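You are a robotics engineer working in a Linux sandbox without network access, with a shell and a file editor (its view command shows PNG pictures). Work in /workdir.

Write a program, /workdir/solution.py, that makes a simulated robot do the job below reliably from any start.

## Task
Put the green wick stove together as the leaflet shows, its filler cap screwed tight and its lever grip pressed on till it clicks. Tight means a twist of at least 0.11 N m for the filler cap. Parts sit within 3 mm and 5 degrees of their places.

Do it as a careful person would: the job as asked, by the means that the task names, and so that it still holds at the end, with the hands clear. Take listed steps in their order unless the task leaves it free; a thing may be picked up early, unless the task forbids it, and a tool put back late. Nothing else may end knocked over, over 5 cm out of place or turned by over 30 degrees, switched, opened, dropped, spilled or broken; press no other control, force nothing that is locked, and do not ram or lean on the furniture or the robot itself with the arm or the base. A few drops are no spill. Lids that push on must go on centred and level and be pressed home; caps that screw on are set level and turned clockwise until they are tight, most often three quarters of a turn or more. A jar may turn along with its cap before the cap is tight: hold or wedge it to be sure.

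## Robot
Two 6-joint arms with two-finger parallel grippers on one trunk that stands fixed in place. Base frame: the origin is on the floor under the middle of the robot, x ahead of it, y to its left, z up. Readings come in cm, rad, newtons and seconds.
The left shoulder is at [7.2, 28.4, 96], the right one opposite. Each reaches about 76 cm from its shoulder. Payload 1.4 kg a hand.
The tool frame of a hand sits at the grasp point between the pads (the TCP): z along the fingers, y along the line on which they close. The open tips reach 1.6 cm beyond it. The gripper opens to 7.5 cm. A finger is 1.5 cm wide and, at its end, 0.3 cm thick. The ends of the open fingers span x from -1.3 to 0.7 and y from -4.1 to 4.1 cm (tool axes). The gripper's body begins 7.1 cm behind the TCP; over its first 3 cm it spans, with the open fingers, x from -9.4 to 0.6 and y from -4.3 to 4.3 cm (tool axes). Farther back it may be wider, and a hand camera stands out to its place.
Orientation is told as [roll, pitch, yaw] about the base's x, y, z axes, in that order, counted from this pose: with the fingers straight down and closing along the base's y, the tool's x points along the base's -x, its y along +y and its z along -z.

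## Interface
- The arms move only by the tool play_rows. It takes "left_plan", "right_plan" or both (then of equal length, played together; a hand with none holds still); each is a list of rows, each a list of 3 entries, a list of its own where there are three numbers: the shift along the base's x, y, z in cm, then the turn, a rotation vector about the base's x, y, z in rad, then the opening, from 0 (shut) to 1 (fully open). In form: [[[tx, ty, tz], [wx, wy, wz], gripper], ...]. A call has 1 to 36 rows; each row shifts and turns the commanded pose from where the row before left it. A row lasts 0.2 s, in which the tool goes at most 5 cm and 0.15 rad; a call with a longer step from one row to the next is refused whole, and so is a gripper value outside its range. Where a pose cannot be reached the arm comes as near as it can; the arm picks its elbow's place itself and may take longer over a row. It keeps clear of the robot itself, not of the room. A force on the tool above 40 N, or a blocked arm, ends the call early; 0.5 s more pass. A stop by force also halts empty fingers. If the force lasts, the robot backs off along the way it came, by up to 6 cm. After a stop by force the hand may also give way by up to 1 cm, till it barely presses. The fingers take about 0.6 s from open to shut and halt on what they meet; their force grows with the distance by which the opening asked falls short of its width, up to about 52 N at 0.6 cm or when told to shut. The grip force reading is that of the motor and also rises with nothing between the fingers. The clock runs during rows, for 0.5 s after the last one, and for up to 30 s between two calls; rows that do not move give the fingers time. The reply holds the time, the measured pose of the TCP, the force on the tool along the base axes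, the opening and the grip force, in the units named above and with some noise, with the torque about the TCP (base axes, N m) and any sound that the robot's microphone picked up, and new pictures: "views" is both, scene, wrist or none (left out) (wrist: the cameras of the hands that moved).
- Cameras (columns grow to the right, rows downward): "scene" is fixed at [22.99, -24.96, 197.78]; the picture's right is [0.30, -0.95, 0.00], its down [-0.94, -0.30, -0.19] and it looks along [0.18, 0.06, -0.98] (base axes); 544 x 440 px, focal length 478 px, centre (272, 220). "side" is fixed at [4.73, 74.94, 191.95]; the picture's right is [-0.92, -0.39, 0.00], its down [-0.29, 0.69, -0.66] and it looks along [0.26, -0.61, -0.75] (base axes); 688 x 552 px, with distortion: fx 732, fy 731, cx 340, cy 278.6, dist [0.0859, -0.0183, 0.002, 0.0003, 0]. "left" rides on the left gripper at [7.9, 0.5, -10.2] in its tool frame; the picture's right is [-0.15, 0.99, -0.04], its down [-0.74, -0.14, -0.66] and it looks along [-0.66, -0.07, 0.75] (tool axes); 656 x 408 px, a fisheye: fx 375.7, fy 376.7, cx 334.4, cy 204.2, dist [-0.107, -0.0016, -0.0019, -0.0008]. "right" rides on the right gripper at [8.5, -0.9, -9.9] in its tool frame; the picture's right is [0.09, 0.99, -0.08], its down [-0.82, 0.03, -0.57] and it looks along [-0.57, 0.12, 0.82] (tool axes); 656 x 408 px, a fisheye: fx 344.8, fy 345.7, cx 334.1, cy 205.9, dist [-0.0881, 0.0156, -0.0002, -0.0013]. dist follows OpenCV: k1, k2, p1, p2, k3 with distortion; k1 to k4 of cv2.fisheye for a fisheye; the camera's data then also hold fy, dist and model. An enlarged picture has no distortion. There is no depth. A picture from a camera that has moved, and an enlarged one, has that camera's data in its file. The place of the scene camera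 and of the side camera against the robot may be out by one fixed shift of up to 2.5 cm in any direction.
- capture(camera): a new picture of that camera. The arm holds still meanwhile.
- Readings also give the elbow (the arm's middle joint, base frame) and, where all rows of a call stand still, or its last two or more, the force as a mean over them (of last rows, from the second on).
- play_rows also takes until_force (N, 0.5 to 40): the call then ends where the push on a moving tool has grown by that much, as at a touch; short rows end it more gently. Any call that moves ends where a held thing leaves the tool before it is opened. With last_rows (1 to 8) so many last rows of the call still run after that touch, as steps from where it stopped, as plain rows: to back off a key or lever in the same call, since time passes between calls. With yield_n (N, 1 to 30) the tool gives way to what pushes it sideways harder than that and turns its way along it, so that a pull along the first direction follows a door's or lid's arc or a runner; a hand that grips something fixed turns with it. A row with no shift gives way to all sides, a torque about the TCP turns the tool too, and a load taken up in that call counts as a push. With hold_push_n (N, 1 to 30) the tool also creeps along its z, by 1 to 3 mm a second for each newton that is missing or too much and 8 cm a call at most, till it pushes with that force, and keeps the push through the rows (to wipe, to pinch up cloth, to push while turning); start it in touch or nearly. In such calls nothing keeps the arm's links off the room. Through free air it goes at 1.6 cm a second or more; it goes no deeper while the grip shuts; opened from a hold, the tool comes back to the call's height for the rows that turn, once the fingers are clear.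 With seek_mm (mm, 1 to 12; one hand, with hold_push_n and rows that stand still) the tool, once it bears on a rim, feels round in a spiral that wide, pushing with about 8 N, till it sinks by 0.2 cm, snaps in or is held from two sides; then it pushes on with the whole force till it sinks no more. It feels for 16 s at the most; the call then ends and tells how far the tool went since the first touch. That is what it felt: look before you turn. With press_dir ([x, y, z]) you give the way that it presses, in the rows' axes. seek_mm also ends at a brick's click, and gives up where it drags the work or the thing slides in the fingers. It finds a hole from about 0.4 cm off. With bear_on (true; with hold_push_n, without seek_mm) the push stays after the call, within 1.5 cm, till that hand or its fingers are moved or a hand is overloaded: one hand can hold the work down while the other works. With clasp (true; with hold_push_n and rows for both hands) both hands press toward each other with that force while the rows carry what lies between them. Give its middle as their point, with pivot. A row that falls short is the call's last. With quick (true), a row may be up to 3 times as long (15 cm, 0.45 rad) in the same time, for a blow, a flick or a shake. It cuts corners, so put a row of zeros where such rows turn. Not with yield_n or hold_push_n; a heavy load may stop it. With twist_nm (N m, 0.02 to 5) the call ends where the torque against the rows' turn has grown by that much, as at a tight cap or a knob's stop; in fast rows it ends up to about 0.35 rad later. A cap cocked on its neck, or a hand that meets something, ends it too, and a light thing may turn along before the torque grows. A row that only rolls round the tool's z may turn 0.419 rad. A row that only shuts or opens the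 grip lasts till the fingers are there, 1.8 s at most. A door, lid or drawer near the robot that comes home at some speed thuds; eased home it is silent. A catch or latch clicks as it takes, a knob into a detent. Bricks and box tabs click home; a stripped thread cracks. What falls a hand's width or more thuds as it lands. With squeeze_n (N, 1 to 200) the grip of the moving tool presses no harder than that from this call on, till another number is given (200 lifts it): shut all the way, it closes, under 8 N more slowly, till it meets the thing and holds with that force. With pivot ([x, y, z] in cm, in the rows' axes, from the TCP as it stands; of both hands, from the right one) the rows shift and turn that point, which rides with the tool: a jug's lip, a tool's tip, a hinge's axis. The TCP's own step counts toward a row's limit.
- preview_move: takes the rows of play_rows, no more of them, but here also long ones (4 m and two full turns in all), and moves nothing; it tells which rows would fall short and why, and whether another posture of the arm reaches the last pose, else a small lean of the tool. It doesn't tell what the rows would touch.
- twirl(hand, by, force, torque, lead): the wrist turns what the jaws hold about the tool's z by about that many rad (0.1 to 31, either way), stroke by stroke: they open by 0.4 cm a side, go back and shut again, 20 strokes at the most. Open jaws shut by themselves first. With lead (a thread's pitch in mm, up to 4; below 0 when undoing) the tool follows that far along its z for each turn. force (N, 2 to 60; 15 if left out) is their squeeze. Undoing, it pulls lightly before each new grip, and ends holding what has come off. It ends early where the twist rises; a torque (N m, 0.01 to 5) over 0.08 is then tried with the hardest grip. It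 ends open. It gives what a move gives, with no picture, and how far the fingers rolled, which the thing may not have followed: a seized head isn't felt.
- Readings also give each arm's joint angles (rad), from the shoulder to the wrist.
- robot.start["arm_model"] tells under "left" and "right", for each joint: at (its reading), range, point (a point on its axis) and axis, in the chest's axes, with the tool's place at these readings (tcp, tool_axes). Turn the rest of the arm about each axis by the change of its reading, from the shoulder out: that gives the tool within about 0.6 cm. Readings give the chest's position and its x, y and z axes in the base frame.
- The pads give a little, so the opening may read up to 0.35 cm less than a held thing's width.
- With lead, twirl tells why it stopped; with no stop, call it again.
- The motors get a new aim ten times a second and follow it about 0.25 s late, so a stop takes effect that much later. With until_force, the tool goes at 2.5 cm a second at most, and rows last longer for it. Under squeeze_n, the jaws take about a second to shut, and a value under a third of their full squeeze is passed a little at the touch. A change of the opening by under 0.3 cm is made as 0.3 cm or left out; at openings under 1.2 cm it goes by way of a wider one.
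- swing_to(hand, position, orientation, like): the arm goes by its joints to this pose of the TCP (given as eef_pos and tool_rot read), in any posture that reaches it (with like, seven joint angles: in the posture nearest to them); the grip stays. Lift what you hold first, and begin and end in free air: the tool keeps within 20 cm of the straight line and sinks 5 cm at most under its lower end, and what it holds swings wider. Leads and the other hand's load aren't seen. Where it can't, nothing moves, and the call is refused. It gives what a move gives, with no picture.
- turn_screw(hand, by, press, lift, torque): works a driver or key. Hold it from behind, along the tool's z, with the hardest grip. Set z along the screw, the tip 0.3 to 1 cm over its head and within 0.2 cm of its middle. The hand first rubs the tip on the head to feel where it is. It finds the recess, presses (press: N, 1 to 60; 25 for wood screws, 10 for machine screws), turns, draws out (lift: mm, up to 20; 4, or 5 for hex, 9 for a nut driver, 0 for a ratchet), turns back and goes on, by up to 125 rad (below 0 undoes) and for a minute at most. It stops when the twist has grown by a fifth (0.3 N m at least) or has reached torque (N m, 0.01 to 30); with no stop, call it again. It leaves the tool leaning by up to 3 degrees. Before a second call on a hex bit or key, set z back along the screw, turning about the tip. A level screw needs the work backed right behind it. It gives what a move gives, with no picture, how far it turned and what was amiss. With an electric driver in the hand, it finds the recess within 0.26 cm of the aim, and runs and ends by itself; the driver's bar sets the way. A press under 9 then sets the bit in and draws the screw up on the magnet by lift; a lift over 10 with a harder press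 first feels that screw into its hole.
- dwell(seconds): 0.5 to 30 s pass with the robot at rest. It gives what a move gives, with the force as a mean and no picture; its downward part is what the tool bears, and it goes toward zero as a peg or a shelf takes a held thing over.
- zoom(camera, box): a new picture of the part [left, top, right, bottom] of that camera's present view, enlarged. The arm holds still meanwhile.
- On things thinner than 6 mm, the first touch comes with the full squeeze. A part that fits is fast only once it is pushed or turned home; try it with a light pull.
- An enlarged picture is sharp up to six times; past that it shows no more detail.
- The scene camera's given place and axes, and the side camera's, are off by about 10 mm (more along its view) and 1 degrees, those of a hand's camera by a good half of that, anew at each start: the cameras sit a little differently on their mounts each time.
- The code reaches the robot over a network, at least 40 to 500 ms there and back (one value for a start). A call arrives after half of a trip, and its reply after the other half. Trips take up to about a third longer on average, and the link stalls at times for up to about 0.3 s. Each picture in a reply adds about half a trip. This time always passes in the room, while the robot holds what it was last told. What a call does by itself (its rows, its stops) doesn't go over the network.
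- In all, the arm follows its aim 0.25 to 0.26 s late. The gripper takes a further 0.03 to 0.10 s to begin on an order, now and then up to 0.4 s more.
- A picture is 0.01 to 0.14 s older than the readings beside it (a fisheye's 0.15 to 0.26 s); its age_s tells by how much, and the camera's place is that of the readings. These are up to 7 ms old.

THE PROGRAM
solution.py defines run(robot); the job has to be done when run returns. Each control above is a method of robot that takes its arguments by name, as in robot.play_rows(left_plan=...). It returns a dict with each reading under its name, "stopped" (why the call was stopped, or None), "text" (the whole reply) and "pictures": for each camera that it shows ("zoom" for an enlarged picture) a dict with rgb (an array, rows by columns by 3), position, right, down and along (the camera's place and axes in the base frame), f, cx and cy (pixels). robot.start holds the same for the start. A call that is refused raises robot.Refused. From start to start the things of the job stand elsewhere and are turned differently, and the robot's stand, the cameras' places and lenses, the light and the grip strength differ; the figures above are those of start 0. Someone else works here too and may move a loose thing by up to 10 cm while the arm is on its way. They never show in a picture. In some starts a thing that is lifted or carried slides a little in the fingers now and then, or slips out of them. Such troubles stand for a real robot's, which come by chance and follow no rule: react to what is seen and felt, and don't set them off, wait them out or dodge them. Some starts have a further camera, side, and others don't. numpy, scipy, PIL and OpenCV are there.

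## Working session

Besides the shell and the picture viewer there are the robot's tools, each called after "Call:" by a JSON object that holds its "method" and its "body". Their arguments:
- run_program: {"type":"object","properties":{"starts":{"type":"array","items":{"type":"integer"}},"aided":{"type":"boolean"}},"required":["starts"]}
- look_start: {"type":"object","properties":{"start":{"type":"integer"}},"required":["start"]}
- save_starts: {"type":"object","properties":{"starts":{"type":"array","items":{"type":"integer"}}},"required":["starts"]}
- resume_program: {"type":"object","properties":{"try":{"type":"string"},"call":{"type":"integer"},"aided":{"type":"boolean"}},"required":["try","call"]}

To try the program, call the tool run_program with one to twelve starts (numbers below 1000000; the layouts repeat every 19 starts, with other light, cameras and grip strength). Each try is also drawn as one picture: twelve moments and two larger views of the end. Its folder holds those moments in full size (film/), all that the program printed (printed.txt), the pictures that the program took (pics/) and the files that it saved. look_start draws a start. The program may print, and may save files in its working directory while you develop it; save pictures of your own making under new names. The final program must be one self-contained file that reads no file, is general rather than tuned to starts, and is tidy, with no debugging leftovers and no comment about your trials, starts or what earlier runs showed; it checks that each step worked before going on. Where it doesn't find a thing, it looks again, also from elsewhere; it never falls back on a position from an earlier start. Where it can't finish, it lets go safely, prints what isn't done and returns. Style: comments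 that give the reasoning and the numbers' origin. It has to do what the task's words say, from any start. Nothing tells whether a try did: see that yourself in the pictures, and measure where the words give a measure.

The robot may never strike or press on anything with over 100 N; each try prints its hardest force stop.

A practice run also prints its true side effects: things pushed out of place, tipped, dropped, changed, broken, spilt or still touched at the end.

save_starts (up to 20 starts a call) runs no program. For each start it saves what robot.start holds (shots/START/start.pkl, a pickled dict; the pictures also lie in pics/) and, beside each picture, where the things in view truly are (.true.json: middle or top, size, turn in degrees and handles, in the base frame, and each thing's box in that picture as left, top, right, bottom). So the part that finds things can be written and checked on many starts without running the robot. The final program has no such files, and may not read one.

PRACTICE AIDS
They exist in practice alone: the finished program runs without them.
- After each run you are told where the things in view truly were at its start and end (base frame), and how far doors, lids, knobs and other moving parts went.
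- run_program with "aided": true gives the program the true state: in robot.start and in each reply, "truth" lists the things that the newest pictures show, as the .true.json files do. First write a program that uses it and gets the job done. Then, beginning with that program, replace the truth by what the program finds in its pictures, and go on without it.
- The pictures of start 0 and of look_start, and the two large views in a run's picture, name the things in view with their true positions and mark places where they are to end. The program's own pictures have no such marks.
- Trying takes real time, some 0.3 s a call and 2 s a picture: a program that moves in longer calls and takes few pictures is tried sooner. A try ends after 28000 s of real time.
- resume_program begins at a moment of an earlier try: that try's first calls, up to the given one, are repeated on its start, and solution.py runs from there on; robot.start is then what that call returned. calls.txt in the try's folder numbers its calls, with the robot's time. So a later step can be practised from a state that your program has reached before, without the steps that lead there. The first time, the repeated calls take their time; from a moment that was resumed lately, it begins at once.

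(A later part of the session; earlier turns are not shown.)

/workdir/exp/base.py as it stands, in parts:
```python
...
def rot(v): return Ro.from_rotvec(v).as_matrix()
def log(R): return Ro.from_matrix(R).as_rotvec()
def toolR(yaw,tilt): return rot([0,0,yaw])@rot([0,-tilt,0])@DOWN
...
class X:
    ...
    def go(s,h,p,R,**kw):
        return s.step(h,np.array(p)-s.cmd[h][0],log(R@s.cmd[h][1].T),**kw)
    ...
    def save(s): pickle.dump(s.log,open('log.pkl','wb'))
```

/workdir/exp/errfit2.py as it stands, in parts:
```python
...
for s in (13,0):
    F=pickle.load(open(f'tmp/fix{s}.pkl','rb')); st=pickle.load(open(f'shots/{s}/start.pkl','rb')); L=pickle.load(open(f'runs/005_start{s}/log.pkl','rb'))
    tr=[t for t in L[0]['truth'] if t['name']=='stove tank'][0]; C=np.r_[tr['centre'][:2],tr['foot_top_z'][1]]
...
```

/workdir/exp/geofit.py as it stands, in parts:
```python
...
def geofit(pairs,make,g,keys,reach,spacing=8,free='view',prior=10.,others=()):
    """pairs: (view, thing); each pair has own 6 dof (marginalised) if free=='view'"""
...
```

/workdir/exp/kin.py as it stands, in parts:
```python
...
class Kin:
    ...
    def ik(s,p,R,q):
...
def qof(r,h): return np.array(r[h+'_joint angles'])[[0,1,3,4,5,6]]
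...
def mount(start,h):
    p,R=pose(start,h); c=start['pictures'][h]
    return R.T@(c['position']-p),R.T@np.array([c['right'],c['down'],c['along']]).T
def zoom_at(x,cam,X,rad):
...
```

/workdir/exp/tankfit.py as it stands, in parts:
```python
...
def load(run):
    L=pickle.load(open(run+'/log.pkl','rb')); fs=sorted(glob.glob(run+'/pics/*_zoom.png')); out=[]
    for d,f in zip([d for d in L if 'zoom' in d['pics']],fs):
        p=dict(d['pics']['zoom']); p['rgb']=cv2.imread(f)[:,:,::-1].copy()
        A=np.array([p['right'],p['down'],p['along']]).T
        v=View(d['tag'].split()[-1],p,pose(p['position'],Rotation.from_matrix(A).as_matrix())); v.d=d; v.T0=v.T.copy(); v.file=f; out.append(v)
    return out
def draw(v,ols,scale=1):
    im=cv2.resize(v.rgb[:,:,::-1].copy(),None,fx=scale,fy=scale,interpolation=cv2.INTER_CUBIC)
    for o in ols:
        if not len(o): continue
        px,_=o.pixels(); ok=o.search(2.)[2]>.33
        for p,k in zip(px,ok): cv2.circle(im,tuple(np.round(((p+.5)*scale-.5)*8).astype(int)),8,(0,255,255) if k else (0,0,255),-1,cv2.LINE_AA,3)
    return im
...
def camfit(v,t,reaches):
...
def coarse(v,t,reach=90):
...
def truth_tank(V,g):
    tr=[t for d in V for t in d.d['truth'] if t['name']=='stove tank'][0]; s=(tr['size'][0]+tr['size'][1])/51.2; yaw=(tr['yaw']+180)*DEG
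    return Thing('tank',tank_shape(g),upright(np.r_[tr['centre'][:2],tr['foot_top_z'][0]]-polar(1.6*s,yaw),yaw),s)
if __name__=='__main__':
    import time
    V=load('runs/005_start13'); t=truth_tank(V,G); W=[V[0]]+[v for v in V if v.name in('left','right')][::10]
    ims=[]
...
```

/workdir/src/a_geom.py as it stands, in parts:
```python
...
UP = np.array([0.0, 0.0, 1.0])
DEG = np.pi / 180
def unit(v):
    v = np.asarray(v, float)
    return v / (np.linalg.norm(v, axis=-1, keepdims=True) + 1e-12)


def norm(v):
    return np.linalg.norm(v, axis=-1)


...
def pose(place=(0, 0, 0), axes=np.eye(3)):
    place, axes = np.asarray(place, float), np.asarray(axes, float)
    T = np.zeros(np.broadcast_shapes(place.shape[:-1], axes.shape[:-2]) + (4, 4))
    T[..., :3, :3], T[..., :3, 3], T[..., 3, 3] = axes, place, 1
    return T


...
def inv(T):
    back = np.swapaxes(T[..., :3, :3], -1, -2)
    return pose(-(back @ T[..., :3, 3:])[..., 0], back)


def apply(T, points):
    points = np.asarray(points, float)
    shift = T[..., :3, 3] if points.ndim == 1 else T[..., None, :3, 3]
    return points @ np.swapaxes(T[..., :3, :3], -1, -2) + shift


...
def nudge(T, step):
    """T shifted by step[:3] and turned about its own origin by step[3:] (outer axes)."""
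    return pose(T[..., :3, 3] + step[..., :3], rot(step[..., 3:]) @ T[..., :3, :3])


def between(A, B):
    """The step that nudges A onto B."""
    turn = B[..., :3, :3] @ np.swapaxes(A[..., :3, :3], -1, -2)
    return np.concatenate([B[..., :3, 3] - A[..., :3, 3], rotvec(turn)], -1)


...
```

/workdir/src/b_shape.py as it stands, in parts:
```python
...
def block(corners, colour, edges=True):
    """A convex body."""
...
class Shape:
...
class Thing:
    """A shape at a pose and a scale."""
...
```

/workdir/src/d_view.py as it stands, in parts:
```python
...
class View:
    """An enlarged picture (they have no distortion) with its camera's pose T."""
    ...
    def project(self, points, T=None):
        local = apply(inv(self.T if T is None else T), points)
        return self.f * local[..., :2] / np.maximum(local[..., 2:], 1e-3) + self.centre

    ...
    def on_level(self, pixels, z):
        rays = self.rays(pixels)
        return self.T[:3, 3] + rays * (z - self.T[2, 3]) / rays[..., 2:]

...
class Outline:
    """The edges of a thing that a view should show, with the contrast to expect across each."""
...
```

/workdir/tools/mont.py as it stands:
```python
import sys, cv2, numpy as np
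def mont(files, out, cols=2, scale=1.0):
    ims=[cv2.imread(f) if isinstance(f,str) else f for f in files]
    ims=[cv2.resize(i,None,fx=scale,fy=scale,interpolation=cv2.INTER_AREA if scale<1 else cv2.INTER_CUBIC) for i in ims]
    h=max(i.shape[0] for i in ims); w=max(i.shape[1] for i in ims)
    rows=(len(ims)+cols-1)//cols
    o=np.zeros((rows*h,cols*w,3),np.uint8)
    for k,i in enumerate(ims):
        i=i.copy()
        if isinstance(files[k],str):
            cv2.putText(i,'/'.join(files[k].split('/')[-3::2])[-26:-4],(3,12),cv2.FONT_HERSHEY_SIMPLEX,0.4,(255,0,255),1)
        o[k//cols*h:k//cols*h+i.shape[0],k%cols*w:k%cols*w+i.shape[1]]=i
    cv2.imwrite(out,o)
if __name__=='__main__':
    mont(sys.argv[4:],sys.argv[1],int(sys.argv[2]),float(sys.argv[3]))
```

View /workdir/tmp/a.png

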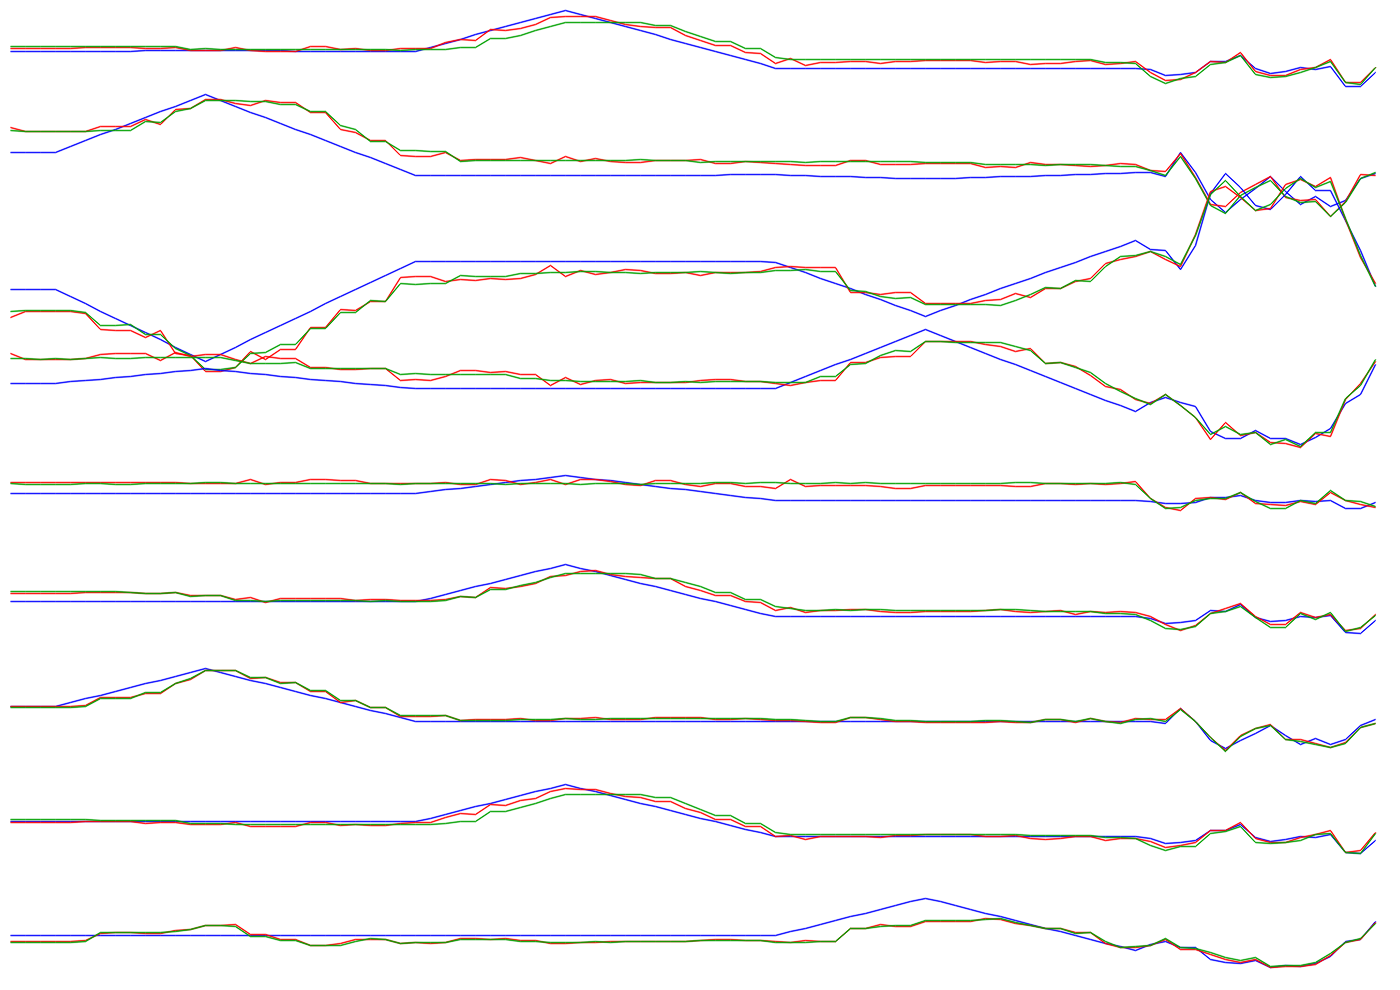

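```bash
cd /workdir
cat > src/c_belief.py <<'EOF'
from b_shape import *

# ---------------------------------------------------------------------------
# What is known, and how well: one Kalman filter over all poses and calibrations
# ---------------------------------------------------------------------------


class Belief:
    """A Gaussian over unknowns that come in slots of six numbers."""

    SLOTS = 80

    def __init__(self):
        self.x = np.zeros(6 * self.SLOTS)
        self.P = np.zeros((len(self.x), len(self.x)))
        self.spare = [slice(6 * i, 6 * i + 6) for i in range(self.SLOTS)]

    def take(self, sd):
        slot = self.spare.pop()
        self.forget(slot, sd)
        return slot

    def give_back(self, slot):
        self.forget(slot, np.zeros(6))
        self.spare.append(slot)

    def forget(self, slot, sd):
        self.x[slot] = self.P[slot] = self.P[:, slot] = 0
        self.loosen(slot, sd)

    def loosen(self, slot, sd):
        self.P[slot, slot] += np.diag(np.square(sd))


def spread(cm, rad):
    return np.r_[np.broadcast_to(cm, 3), np.broadcast_to(rad, 3)]


def turning(axes, centre):
    """Twists (motion of the world's origin, rotation) of turns about axes through a centre."""
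    return np.concatenate([np.cross(centre, axes), axes], -1).T


class Frame:
    """A pose on a parent frame: a first guess, nudged by one slot of the belief."""

    def __init__(self, belief, parent, guess, sd):
        self.belief, self.parent, self.guess = belief, parent, guess
        self.slot = belief.take(sd)

    @property
    def local(self):
        return nudge(self.guess, self.belief.x[self.slot])

    @property
    def T(self):
        return self.local if self.parent is None else self.parent.T @ self.local

    def twists(self):
        """How the pose moves with each number of the belief."""
        if self.parent is None:
            J, outer = np.zeros((6, len(self.belief.x))), np.eye(4)
        else:
            J, outer = self.parent.twists(), self.parent.T
        J[:3, self.slot][:, :3] = outer[:3, :3]
        J[:, self.slot][:, 3:] = turning(outer[:3, :3].T, (outer @ self.local)[:3, 3])
        return J

    def put(self, parent, T, sd):
        """Start afresh from the pose T in the room, as a child of another frame."""
        self.parent, self.guess = parent, inv(parent.T) @ T
        self.belief.forget(self.slot, sd)

    def loosen(self, sd):
        self.guess = self.local
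        self.belief.x[self.slot] = 0
        self.belief.loosen(self.slot, sd)
EOF
cat > src/e_kin.py <<'EOF'
from c_belief import *

# ---------------------------------------------------------------------------
# The arm's geometry
# ---------------------------------------------------------------------------

X_AXIS, Y_AXIS = np.eye(3)[:2]
FINGERS_DOWN = np.diag([-1.0, 1.0, -1.0])


def about(axis, angle):
    """Rotation matrices about one of the coordinate axes (0, 1, 2)."""
    i, j = (axis + 1) % 3, (axis + 2) % 3
    R = np.zeros(np.shape(angle) + (3, 3))
    R[..., axis, axis] = 1
    R[..., i, i] = R[..., j, j] = np.cos(angle)
    R[..., j, i], R[..., i, j] = np.sin(angle), -np.sin(angle)
    return R


def hand_axes(yaw, tilt):
    """Jaws closing level; the fingers are raised by `tilt` from straight down toward `yaw`."""
    return about(2, yaw) @ about(1, -np.asarray(tilt)) @ FINGERS_DOWN


class Linkage:
    """Joints: turntable, shoulder, elbow, wrist pitch, wrist yaw, roll. Both arms are counted
    like the right one (the left one's readings are mirrored), with a straight wrist yaw at 0."""

    def __init__(self, start, side):
        model = start["arm_model"][side]
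        used = [0, 1, 3, 4, 5, 6]  # the model's third joint is a dummy
        at, limits, point, axis = (np.array(model[key], float)[used]
                                   for key in ("at", "range", "point", "axis"))
        wrist = point[4] + axis[4] * (axis[4] @ (point[5] - point[4]))
        chest = pose(start["chest position"], np.transpose(start["chest axes"]))
        self.foot = chest @ pose([*point[0, :2], point[1, 2]])
        self.shoulder = norm((point[1] - point[0])[:2])
        upper, fore = point[2] - point[1], point[3] - point[2]
        self.lengths = np.array([norm(upper), norm(fore), norm(wrist - point[3])])
        self.crook = at[2] - np.arccos(unit(upper) @ unit(fore))
        self.tool = np.array(model["tool_axes"]) @ (model["tcp"] - wrist)
        self.limits = limits - np.array([0, 0, 0, 0, np.pi / 2, 0])[:, None]

    def chain(self, q):
        """The tool's pose, and a point on and the direction of each joint's axis."""
        table = about(2, q[..., 0])
        out, across = table[..., 0], table[..., 1]
        leans = np.cumsum(q[..., 1:4], -1) - [0, self.crook, 0]
        points = [0 * out, self.shoulder * out]
        for i, length in enumerate(self.lengths):
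            lean = leans[..., i, None]
            points.append(points[-1] + length * (np.sin(lean) * out + np.cos(lean) * UP))
        wrist = table @ about(1, leans[..., 2])
        R = wrist @ about(0, q[..., 4]) @ about(2, q[..., 5])
        axes = [table[..., 2], across, across, across, wrist[..., 0], R[..., 2]]
        return (pose(points[-1] + R @ self.tool, R), np.stack(points + points[-1:], -2),
                np.stack(axes, -2))

    def forward(self, q):
        return self.chain(q)[0]

    def inverse(self, T):
        """The elbow-up joint angles for tool poses; NaN where the arm is too short."""
        R = T[..., :3, :3]
        wrist = T[..., :3, 3] - R @ self.tool
        q0 = np.arctan2(wrist[..., 1], wrist[..., 0])
        R = about(2, -q0) @ R
        lean = np.arctan2(R[..., 0, 2], R[..., 2, 2]) % (2 * np.pi)
        upper, fore, last = self.lengths
        out = norm(wrist[..., :2]) - self.shoulder - last * np.sin(lean)
        high = wrist[..., 2] - last * np.cos(lean)
        with np.errstate(invalid="ignore"):
            bend = np.arccos((out ** 2 + high ** 2 - upper ** 2 - fore ** 2) / (2 * upper * fore))
        q1 = np.arctan2(out, high) - np.arctan2(fore * np.sin(bend), upper + fore * np.cos(bend))
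        q2 = bend + self.crook
        return np.stack([q0, q1, q2, lean - q1 - q2, -np.arcsin(np.clip(R[..., 1, 2], -1, 1)),
                         np.arctan2(R[..., 1, 0], R[..., 1, 1])], -1)

    def leeway(self, q):
        """Radians left to the nearest joint limit. An elbow within 0.2 rad of straight counts
        as one too, since the arm can't correct its reach there."""
        room = np.minimum(q - self.limits[:, 0], self.limits[:, 1] - q).min(-1)
        return np.nan_to_num(np.minimum(room, q[..., 2] - self.crook - 0.2), nan=-1.0)

    def sag(self, q):
        """How far the links hang below their motors. The masses (kg) are rough; the give per
        N m and the slack were fitted to hand-camera fixes on the tank."""
        T, points, axes = self.chain(q)
        ends = np.concatenate([points[..., 1:, :], apply(T, [[-4.4, 0, -4.6]])], -2)
        mass = np.array([0, 1.5, 1.0, 0.47, 0.4, 0.6])[:, None]
        beyond = np.triu(np.ones((6, 6)))
        lever = beyond @ (mass * (points + ends) / 2) - beyond @ mass * points
        torque = np.sum(axes * np.cross(lever, -0.0981 * UP), -1)
        return DEG * (torque * [0, 0.04, 0, 0.4, 0.2, 0]
                      + np.tanh(torque / 0.05) * [0, 0, 0, 0.06, 0.11, 0])


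class Stance:
    """The tool's true pose at one reading: the arm's foot and joint zeros are unknowns of the
    belief, and so is a little play that is drawn anew at every stop."""

    PLAY = np.array([0.0008, 0.0005, 0.0008, 0.0016, 0.0016, 0.0013])  # rad, scatter of fixes

    def __init__(self, arm, q):
        self.arm, self.belief, self.q = arm, arm.foot.belief, q + arm.linkage.sag(q)
        self.slot = self.belief.take(self.PLAY)

    @property
    def angles(self):
        return self.q + self.belief.x[self.arm.zeros] + self.belief.x[self.slot]

    @property
    def T(self):
        return self.arm.foot.T @ self.arm.linkage.forward(self.angles)

    def twists(self):
        J, foot = self.arm.foot.twists(), self.arm.foot.T
        _, points, axes = self.arm.linkage.chain(self.angles)
        J[:, self.slot] = J[:, self.arm.zeros] = turning(axes @ foot[:3, :3].T, apply(foot, points))
        return J
EOF
cat > exp/grid.py <<'EOF'
from tankfit import *
from e_kin import *
import kin
from scipy.optimize import least_squares
def calib(s,h):
    F=[f for f in pickle.load(open(f'tmp/fix{s}.pkl','rb')) if f[0]==h and f[4]>.83]; st=pickle.load(open(f'shots/{s}/start.pkl','rb')); K=Linkage(st,h)
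    tr=[t for f in F for t in f[3]['truth'] if t['name']=='stove tank'][0]; C=np.r_[tr['centre'][:2],tr['foot_top_z'][1]]
    Tr=np.array([pose(*kin.pose(f[3],h)) for f in F]); T1=np.array([f[2] for f in F]); T1[:,:3,3]=C+(T1[:,:3,3]-C)*.9945; M=pose(*kin.mount(st,h))
    def tool(x,Tr): Q=K.inverse(inv(K.foot)@Tr); return nudge(K.foot,x[:6])@K.forward(Q+K.sag(Q)+x[6:12])
    def res(x): return between(tool(x,Tr),T1@inv(nudge(M,x[12:])))
    x=least_squares(lambda x:np.r_[(res(x)/spread(.03,.001)).ravel(),x/np.r_[spread(.7,.012),[.03]*6,spread(.5,.008)]],np.zeros(18)).x
    return (lambda d:tool(x,pose(*kin.pose(d,h)))),nudge(M,x[12:]),res(x).std(0),K.inverse(inv(K.foot)@Tr[0])-kin.qof(F[0][3],h)
def plane(v,T,a,b,ra,rb,ppc,fix=0,gam=.6,step=1):
    A,B=np.meshgrid(np.arange(ra[0],ra[1],1/ppc),np.arange(rb[0],rb[1],1/ppc)); P=np.full(A.shape+(3,),float(fix)); P[...,a]=A; P[...,b]=B
    im=cv2.remap(v.rgb[:,:,::-1].copy(),v.project(apply(T,P)).astype(np.float32),None,cv2.INTER_CUBIC); im=(255*(im/255.)**gam).astype(np.uint8); o=im.copy()
    for k in range(int(ra[0]),int(ra[1])+1):
        if k%step==0: u=int((k-ra[0])*ppc); cv2.line(o,(u,0),(u,9999),(255,0,0) if k else (0,0,255)); cv2.putText(im,str(k),(u,12),0,.4,(0,0,255)); cv2.putText(o,str(k),(u,12),0,.4,(0,0,255))
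    for k in range(int(rb[0]),int(rb[1])+1):
        if k%step==0: u=int((k-rb[0])*ppc); cv2.line(o,(0,u),(9999,u),(255,0,0) if k else (0,0,255)); cv2.putText(im,str(k),(0,u),0,.4,(0,0,255)); cv2.putText(o,str(k),(0,u),0,.4,(0,0,255))
    return cv2.addWeighted(im,.75,o,.25,0)
if __name__=='__main__':
    tool,M,r,dq=calib(13,'right'); print(r,dq)
    V=load('runs/005_start13'); t=truth_tank(V,G); coarse(V[0],t); Ts=V[0].T
    V=load('runs/006_start13'); S=[v for v in V if v.name=='scene']
    for v in S: v.T=Ts
    print([v.d['right_finger_gap'] for v in S[::2]], [apply(inv(tool(v.d)),Ts[:3,3]) for v in S[::2]])
    mont([plane(S[2],tool(S[2].d),1,2,(-7,7),(-11,3),42),plane(S[6],tool(S[6].d),0,2,(-11,3),(-11,3),42),plane(S[1],tool(S[1].d),1,2,(-14,14),(-26,2),21,-3,step=2),plane(S[7],tool(S[7].d),0,2,(-14,14),(-26,2),21,step=2)],'tmp/a.png',2)
EOF
python3 exp/grid.py
```

```text
[0.028 0.03  0.015 0.001 0.001 0.002] [-0.001 -0.001  0.001 -0.001 -1.572  0.001]
[7.5, 2.24, 0.0, 0.0, 7.47, 7.47, 7.47] [array([-107.504,    1.732,   -1.224]), array([-107.548,    1.336,   -0.64 ]), array([-107.549,    1.365,   -0.64 ]), array([-87.353,  62.752,  -1.367]), array([-106.452,  -16.379,   -1.782]), array([-60.139, -89.006,  -0.806]), array([-105.62 ,  -21.448,   -2.35 ])]
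```

View /workdir/tmp/a.png

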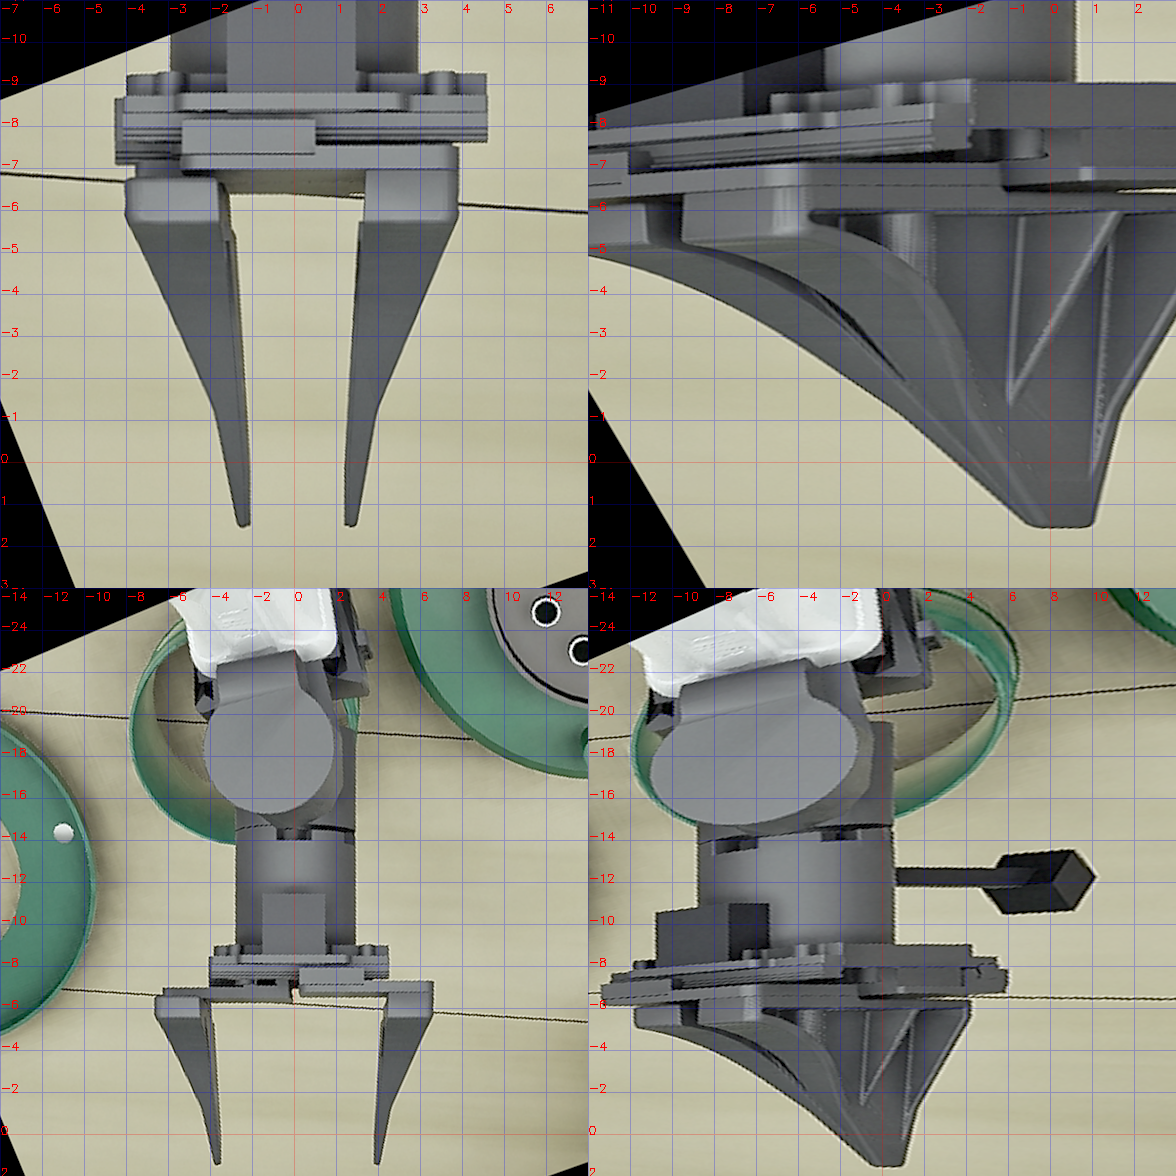

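```bash
cd /workdir; python3 - <<'EOF'
import pickle
L=pickle.load(open('runs/006_start13/log.pkl','rb'))
for d in L[185:220]:
    if d['pics']: continue
    print(d['time_s'],d['right_eef_pos'],d['right_joint angles'],[l for l in d['text'].split('\n') if not l.startswith(('left_','right_','chest','time'))])
for r in ('005_start13','005_start0'):
  for d in pickle.load(open(f'runs/{r}/log.pkl','rb')):
    x=[l for l in d['text'].split('\n') if not l.startswith(('left','right','chest','time'))]
    if x and not d['pics']: print(x)
EOF
```

```text
174.7 [38.76, -8.31, 96.14] [0.581, 0.222, 0.0, 1.67, 0.806, 1.56, -0.016] ["right joints allow a turn about the tool's z of: [2.094, -2.094]"]
177.2 [49.82, -19.85, 102.82] [0.302, 0.028, 0.0, 1.883, 0.265, 1.815, 0.166] ["right joints allow a turn about the tool's z of: [1.92, -2.269]"]
179.8 [65.39, -21.77, 100.39] [0.192, 0.768, 0.0, 1.93, -1.52, 1.742, -0.096] ['right hand out of reach, approached as far as the arm can: row 9 (row 9: joint 4 at its end (1 is at the shoulder); short by 0.4 cm and 0.035 rad)', "right joints allow a turn about the tool's z of: [0.524, -0.873]"]
183.2 [65.45, -21.79, 100.38] [0.188, 0.773, 0.0, 1.927, -1.525, 1.733, -0.099] ["right joints allow a turn about the tool's z of: [0.524, -0.873]"]
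186.5 [65.45, -21.82, 100.38] [0.188, 0.773, 0.0, 1.927, -1.525, 1.731, -0.099] ["right joints allow a turn about the tool's z of: [0.524, -0.873]"]
189.7 [65.63, -21.77, 100.47] [0.122, 0.787, 0.0, 1.923, -1.525, 1.653, 0.539] ['right hand out of reach, approached as far as the arm can: row 6 (row 6: joint 4 at its end (1 is at the shoulder); short by 0.2 cm and 0.052 rad)', "right joints allow a turn about the tool's z of: [0.175, -1.92]"]
193.9 [65.62, -21.94, 100.29] [0.204, 0.78, 0.0, 1.911, -1.508, 1.758, -0.271] ["right joints allow a turn about the tool's z of: [1.047, -1.222]"]
197.4 [65.82, -21.89, 100.72] [0.274, 0.88, 0.0, 1.803, -1.524, 1.847, -1.126] ['right hand out of reach, approached as far as the arm can: row 8 (row 8: joint 4 at its end (1 is at the shoulder); short by 0.2 cm and 0.122 rad)', "right joints allow a turn about the tool's z of: [1.571, -0.349]"]
201.6 [65.9, -21.72, 100.32] [0.213, 0.787, 0.0, 1.892, -1.494, 1.766, -0.319] ["right joints allow a turn about the tool's z of: [1.396, -1.571]"]
206.1 [49.97, -19.82, 103.31] [0.222, 0.007, 0.0, 1.895, 0.288, 1.726, 0.702] ["right joints allow a turn about the tool's z of: [1.222, -2.793]"]
208.7 [59.93, -39.71, 90.74] [-0.236, 0.661, 0.0, 1.349, 0.466, 1.52, 0.548] ["right joints allow a turn about the tool's z of: [1.396, -2.618]"]
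210.3 [59.98, -39.77, 90.78] [-0.236, 0.661, 0.0, 1.347, 0.466, 1.522, 0.548] ["right joints allow a turn about the tool's z of: [1.396, -2.618]"]
```

```bash
cd /workdir; cat > exp/finger.py <<'EOF'
from grid import *
from geofit import geofit
F=dict(zt=1.55,xt0=-.55,xt1=.55,yt=.27,zk=-1.2,xk0=-1.9,xk1=.6,yk=.85,yki=.05,zm=-3.8,xm0=-4.3,zb=-5.8,xb0=-8.8,xb1=.6,yb=2.85,ybi=.2,yb1=2.85,yti=0.,ymi=.15)
def finger(g,s):
    a=(g['zm']-g['zk'])/(g['zb']-g['zk']); mix=lambda p,q:g[p]+a*(g[q]-g[p])
    sec=lambda z,x0,x1,yi,y0,y1:[(x0,s*yi,z),(x1,s*yi,z),(x0,s*y0,z),(x1,s*y1,z)]
    S=[sec(g['zt'],g['xt0'],g['xt1'],g['yti'],g['yt'],g['yt']),sec(g['zk'],g['xk0'],g['xk1'],g['yki'],g['yk'],g['yk']),sec(g['zm'],g['xm0'],mix('xk1','xb1'),g['ymi'],mix('yk','yb'),mix('yk','yb')),sec(g['zb'],g['xb0'],g['xb1'],g['ybi'],g['yb'],g['yb'])]
    return [np.array(a+b) for a,b in zip(S,S[1:])]
def hand(g,gap): return Shape(*[block(c+[0,s*gap/2,0],BLACK) for s in(1,-1) for c in finger(g,s)],box((-9.4,.6),(-4.3,4.3),(-9.2,-6.6),BLACK,False))
if __name__=='__main__':
    tool,M,r,dq=calib(13,'right'); print(M[:3,3])
    V=load('runs/005_start13'); t=truth_tank(V,G); coarse(V[0],t); Ts=V[0].T
    V=load('runs/006_start13'); S=[v for v in V if v.name=='scene']; D=[v for v in V if v.name=='side']; W=V[-5:]
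    for v in S: v.T=Ts
    for v in W: v.T=tool(v.d)@M
    ims=[]
    for v in (S[6],S[10],D[3],W[0],W[2],W[3]):
        th=Thing('h',hand(F,v.d['right_finger_gap']),tool(v.d))
        if v.name=='side': coarse(v,th)
        ims.append((255*(draw(v,[Outline(v,th)])/255)**.6).astype(np.uint8))
    mont(ims,'tmp/a.png',3,.8)
EOF
python3 exp/finger.py
```

```text
[ 7.797 -1.727 -9.639]
```

View /workdir/tmp/a.png

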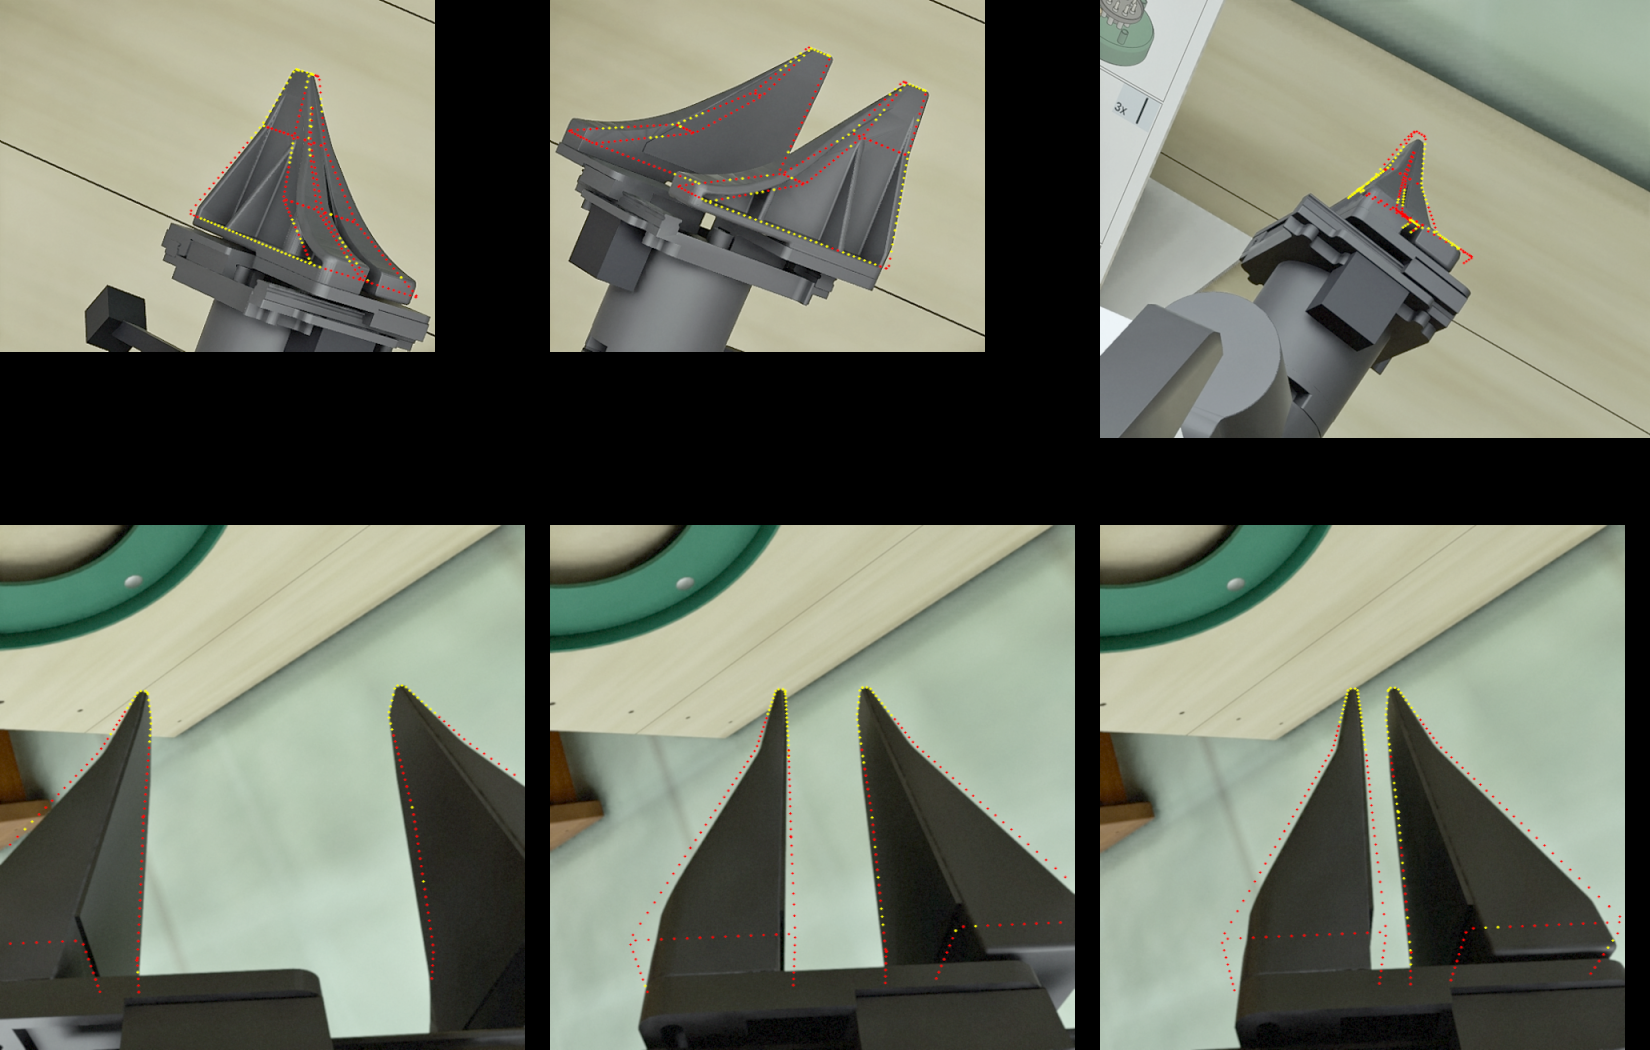

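```bash
cd /workdir; cat > exp/finger2.py <<'EOF'
from finger import *
tool,M,r,dq=calib(13,'right')
V=load('runs/005_start13'); t=truth_tank(V,G); coarse(V[0],t); Ts=V[0].T
st=pickle.load(open('shots/13/start.pkl','rb')); v=View('scene',st['pictures']['scene'],Ts)
print({k:v.on_level(np.array(p),z).round(1).tolist() for k,p,z in(('grip',(91,259),75.2),('cap',(208,292),75.5),('ring',(438,245),77),('stand',(166,178),75))})
V=load('runs/006_start13'); S=[v for v in V if v.name=='scene'][::2]; W=V[-5:]
for v in S: v.T=Ts
for v in W: v.T=tool(v.d)@M
g=dict(F,yb=2.65,ybi=.35,ymi=.27,yki=.12,xb1=.4)
import geofit as gf
for reach in(8,6,4,3,3):
    acc=[]
    for grp in (S[1:2]+W[2:3],S[2:4]+W[4:],S[4:]+S[:1]+W[:1]):
        gap=grp[0].d['right_finger_gap']; mk=lambda g:hand(g,gap)
        for v in grp:
            if v.name=='scene': camfit(v,Thing('h',mk(g),tool(v.d)),(4,))
        g=geofit([(v,Thing('h',mk(g),tool(v.d))) for v in grp],mk,g,[k for k in g if k not in('zm',)],reach,free='no',prior=3000)
print({k:round(float(x),2) for k,x in g.items()})
EOF
python3 exp/finger2.py
cat > solution.py <<'EOF'
import sys; sys.path.insert(0,'/workdir/exp')
from kin import *
def run(robot):
    x=X(robot); rng=np.random.default_rng(0)
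    sc=robot.start['pictures']['scene']
    import json; P=json.load(open('/workdir/tmp/parts13.json'))
    park={'left':[20,55,101],'right':[20,-55,101]}
    for h in park: x.go(h,pose(x.r,h)[0]*[1,1,0]+[0,0,100],toolR(0,.3)); x.go(h,park[h],toolR(np.sign(park[h][1])*1.0,.3))
    for name,(h,T,rad,low) in P.items(): zoom_at(x,'scene',np.array(T),max(rad,9)); x.log[-1]['part']=name
    for name,(h,T,rad,low) in P.items():
        T=np.array(T); K=Kin(robot.start,h); mp,mR=mount(robot.start,h); dirs=[]
        for it in range(60000):
            if len(dirs)>=5: break
            p=np.r_[T[:2]+rng.uniform(-25,25,2),rng.uniform(low,low+10)]
            if p[0]<20 or p[1]*np.sign(K.P[0,1])<0: continue
            R=toolR(rng.uniform(-2.6,2.6),rng.uniform(-.2,.8))
            cam=p+R@mp; d=(R@mR).T@(T-cam); u=(T-cam)/np.linalg.norm(T-cam)
            if cam[0]<17 or d[2]<rad*2 or abs(d[0]/d[2])>.5 or not -.55<d[1]/d[2]<-.15 or any(u@w>.93 for w in dirs): continue
            p0,R0=x.cmd[h]; q=qof(x.r,h); w=log(R@R0.T)
            for a in np.linspace(0,1,8):
                q=K.ik(p0+a*(p-p0),rot(a*w)@R0,q)
                if q is None: break
            if q is None: continue
            x.go(h,p,R,rest=1)
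            if 'out of reach' in x.r['text']: print(x.r['text'][:200]); x.cmd[h]=pose(x.r,h); continue
            zoom_at(x,h,T,rad); x.log[-1]['part']=name; dirs.append(u)
    x.save()
EOF
```

```text
{'grip': [21.7, 35.3, 75.2], 'cap': [25.7, 3.8, 75.5], 'ring': [59.0, -45.6, 77.0], 'stand': [49.1, 27.1, 75.0]}
{'zt': 1.5, 'xt0': -0.59, 'xt1': 0.55, 'yt': 0.3, 'zk': -1.16, 'xk0': -1.94, 'xk1': 0.53, 'yk': 0.79, 'yki': 0.08, 'zm': -3.8, 'xm0': -4.39, 'zb': -5.81, 'xb0': -8.85, 'xb1': 0.56, 'yb': 2.71, 'ybi': 0.4, 'yb1': 2.85, 'yti': -0.01, 'ymi': 0.24}
```

```bash
cd /workdir; cat > tmp/parts13.json <<'EOF'
{"narrow":["left",[38.7,47,78],6,92],"grip":["left",[21.7,35.3,75.2],3.5,92],"spreader":["left",[30.2,34,75.6],5,92],"rack8":["left",[27.8,21.8,79],11,92],"stand":["left",[49.1,27.1,75],12,90],"cap":["left",[25.7,3.8,75.5],3.5,92],
"rack3":["right",[30.4,-43.4,81],11,95],"ring":["right",[59,-45.6,77],13,94],"shield":["right",[49,-25.5,79],9,94],"wide":["right",[28.8,-27,78.6],8,94]}
EOF
```

```text
(no output)
```

Call:
{"method": "run_program", "body": {"starts": [13], "aided": true}}

```text
start 13: the program ran to its end; ended at 227 s after 114 calls; force stops 0; side effects: none; picture: runs/007_start13/film.png
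truly, at the start (base frame, cm): stove tank middle [40.8, -4.5, 79.2], turned -90.0 degrees; stove wick middle [27.0, 27.4, 80.2], turned -14.0 degrees; stove wick middle [26.3, 23.9, 80.2], turned -21.0 degrees; stove wick middle [25.5, 20.5, 80.2], turned -80.0 degrees; stove wick middle [24.7, 17.1, 80.2], turned -176.0 degrees; stove wick middle [30.9, 26.5, 80.2], turned -165.0 degrees; stove wick middle [30.1, 23.1, 80.2], turned -58.0 degrees; stove wick middle [29.3, 19.6, 80.2], turned 58.0 degrees; stove wick middle [28.5, 16.2, 80.2], turned -20.0 degrees; narrow burner sleeve middle [38.7, 47.0, 78.1], turned 117.0 degrees; wide burner sleeve middle [28.8, -27.0, 78.6], turned 98.0 degrees; heat shield middle [49.0, -25.5, 79.1], turned 24.0 degrees; flame spreader middle [30.2, 34.0, 75.6], turned -76.0 degrees; stove post middle [28.2, -39.6, 81.9], turned 87.0 degrees; stove post middle [30.4, -43.4, 81.9], turned -95.0 degrees; stove post middle [32.5, -47.3, 81.9], turned 116.0 degrees
truly, at the end (base frame, cm): stove tank middle [40.8, -4.5, 79.2], turned -90.0 degrees; stove wick middle [27.0, 27.4, 80.2], turned -14.0 degrees; stove wick middle [26.3, 23.9, 80.2], turned -21.0 degrees; stove wick middle [25.5, 20.5, 80.2], turned -80.0 degrees; stove wick middle [24.7, 17.1, 80.2], turned -176.0 degrees; stove wick middle [30.9, 26.5, 80.2], turned -165.0 degrees; stove wick middle [30.1, 23.1, 80.2], turned -58.0 degrees; stove wick middle [29.3, 19.6, 80.2], turned 58.0 degrees; stove wick middle [28.5, 16.2, 80.2], turned -20.0 degrees; narrow burner sleeve middle [38.7, 47.0, 78.1], turned 117.0 degrees; wide burner sleeve middle [28.8, -27.0, 78.6], turned 98.0 degrees; heat shield middle [49.0, -25.5, 79.1], turned 24.0 degrees; flame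 spreader middle [30.2, 34.0, 75.6], turned -76.0 degrees; stove post middle [28.2, -39.6, 81.9], turned 87.0 degrees; stove post middle [30.4, -43.4, 81.9], turned -95.0 degrees; stove post middle [32.5, -47.3, 81.9], turned 116.0 degrees
```

```bash
cd /workdir; cat > exp/parts0.py <<'EOF'
from grid import *
cal={h:calib(13,h) for h in('left','right')}
V=load('runs/005_start13'); tank=truth_tank(V,G); coarse(V[0],tank); Ts=V[0].T
V=load('runs/007_start13'); P={}
for v in V:
    v.T=Ts if v.name=='scene' else cal[v.name][0](v.d)@cal[v.name][1]
    P.setdefault(v.d['part'],[]).append(v)
pickle.dump((P,tank),open('tmp/parts13.pkl','wb'))
print({k:len(v) for k,v in P.items()})
mont([P[k][i].rgb[::-1,::-1,::-1] for k,i in(('grip',1),('grip',2),('grip',3),('grip',4),('spreader',1),('spreader',2),('cap',1),('stand',1),('stand',2),('ring',1),('rack8',1),('rack3',1))],'tmp/a.png',4,.6)
EOF
python3 exp/parts0.py
```

```text
{'narrow': 6, 'grip': 6, 'spreader': 6, 'rack8': 6, 'stand': 6, 'cap': 6, 'rack3': 6, 'ring': 6, 'shield': 6, 'wide': 6}
```

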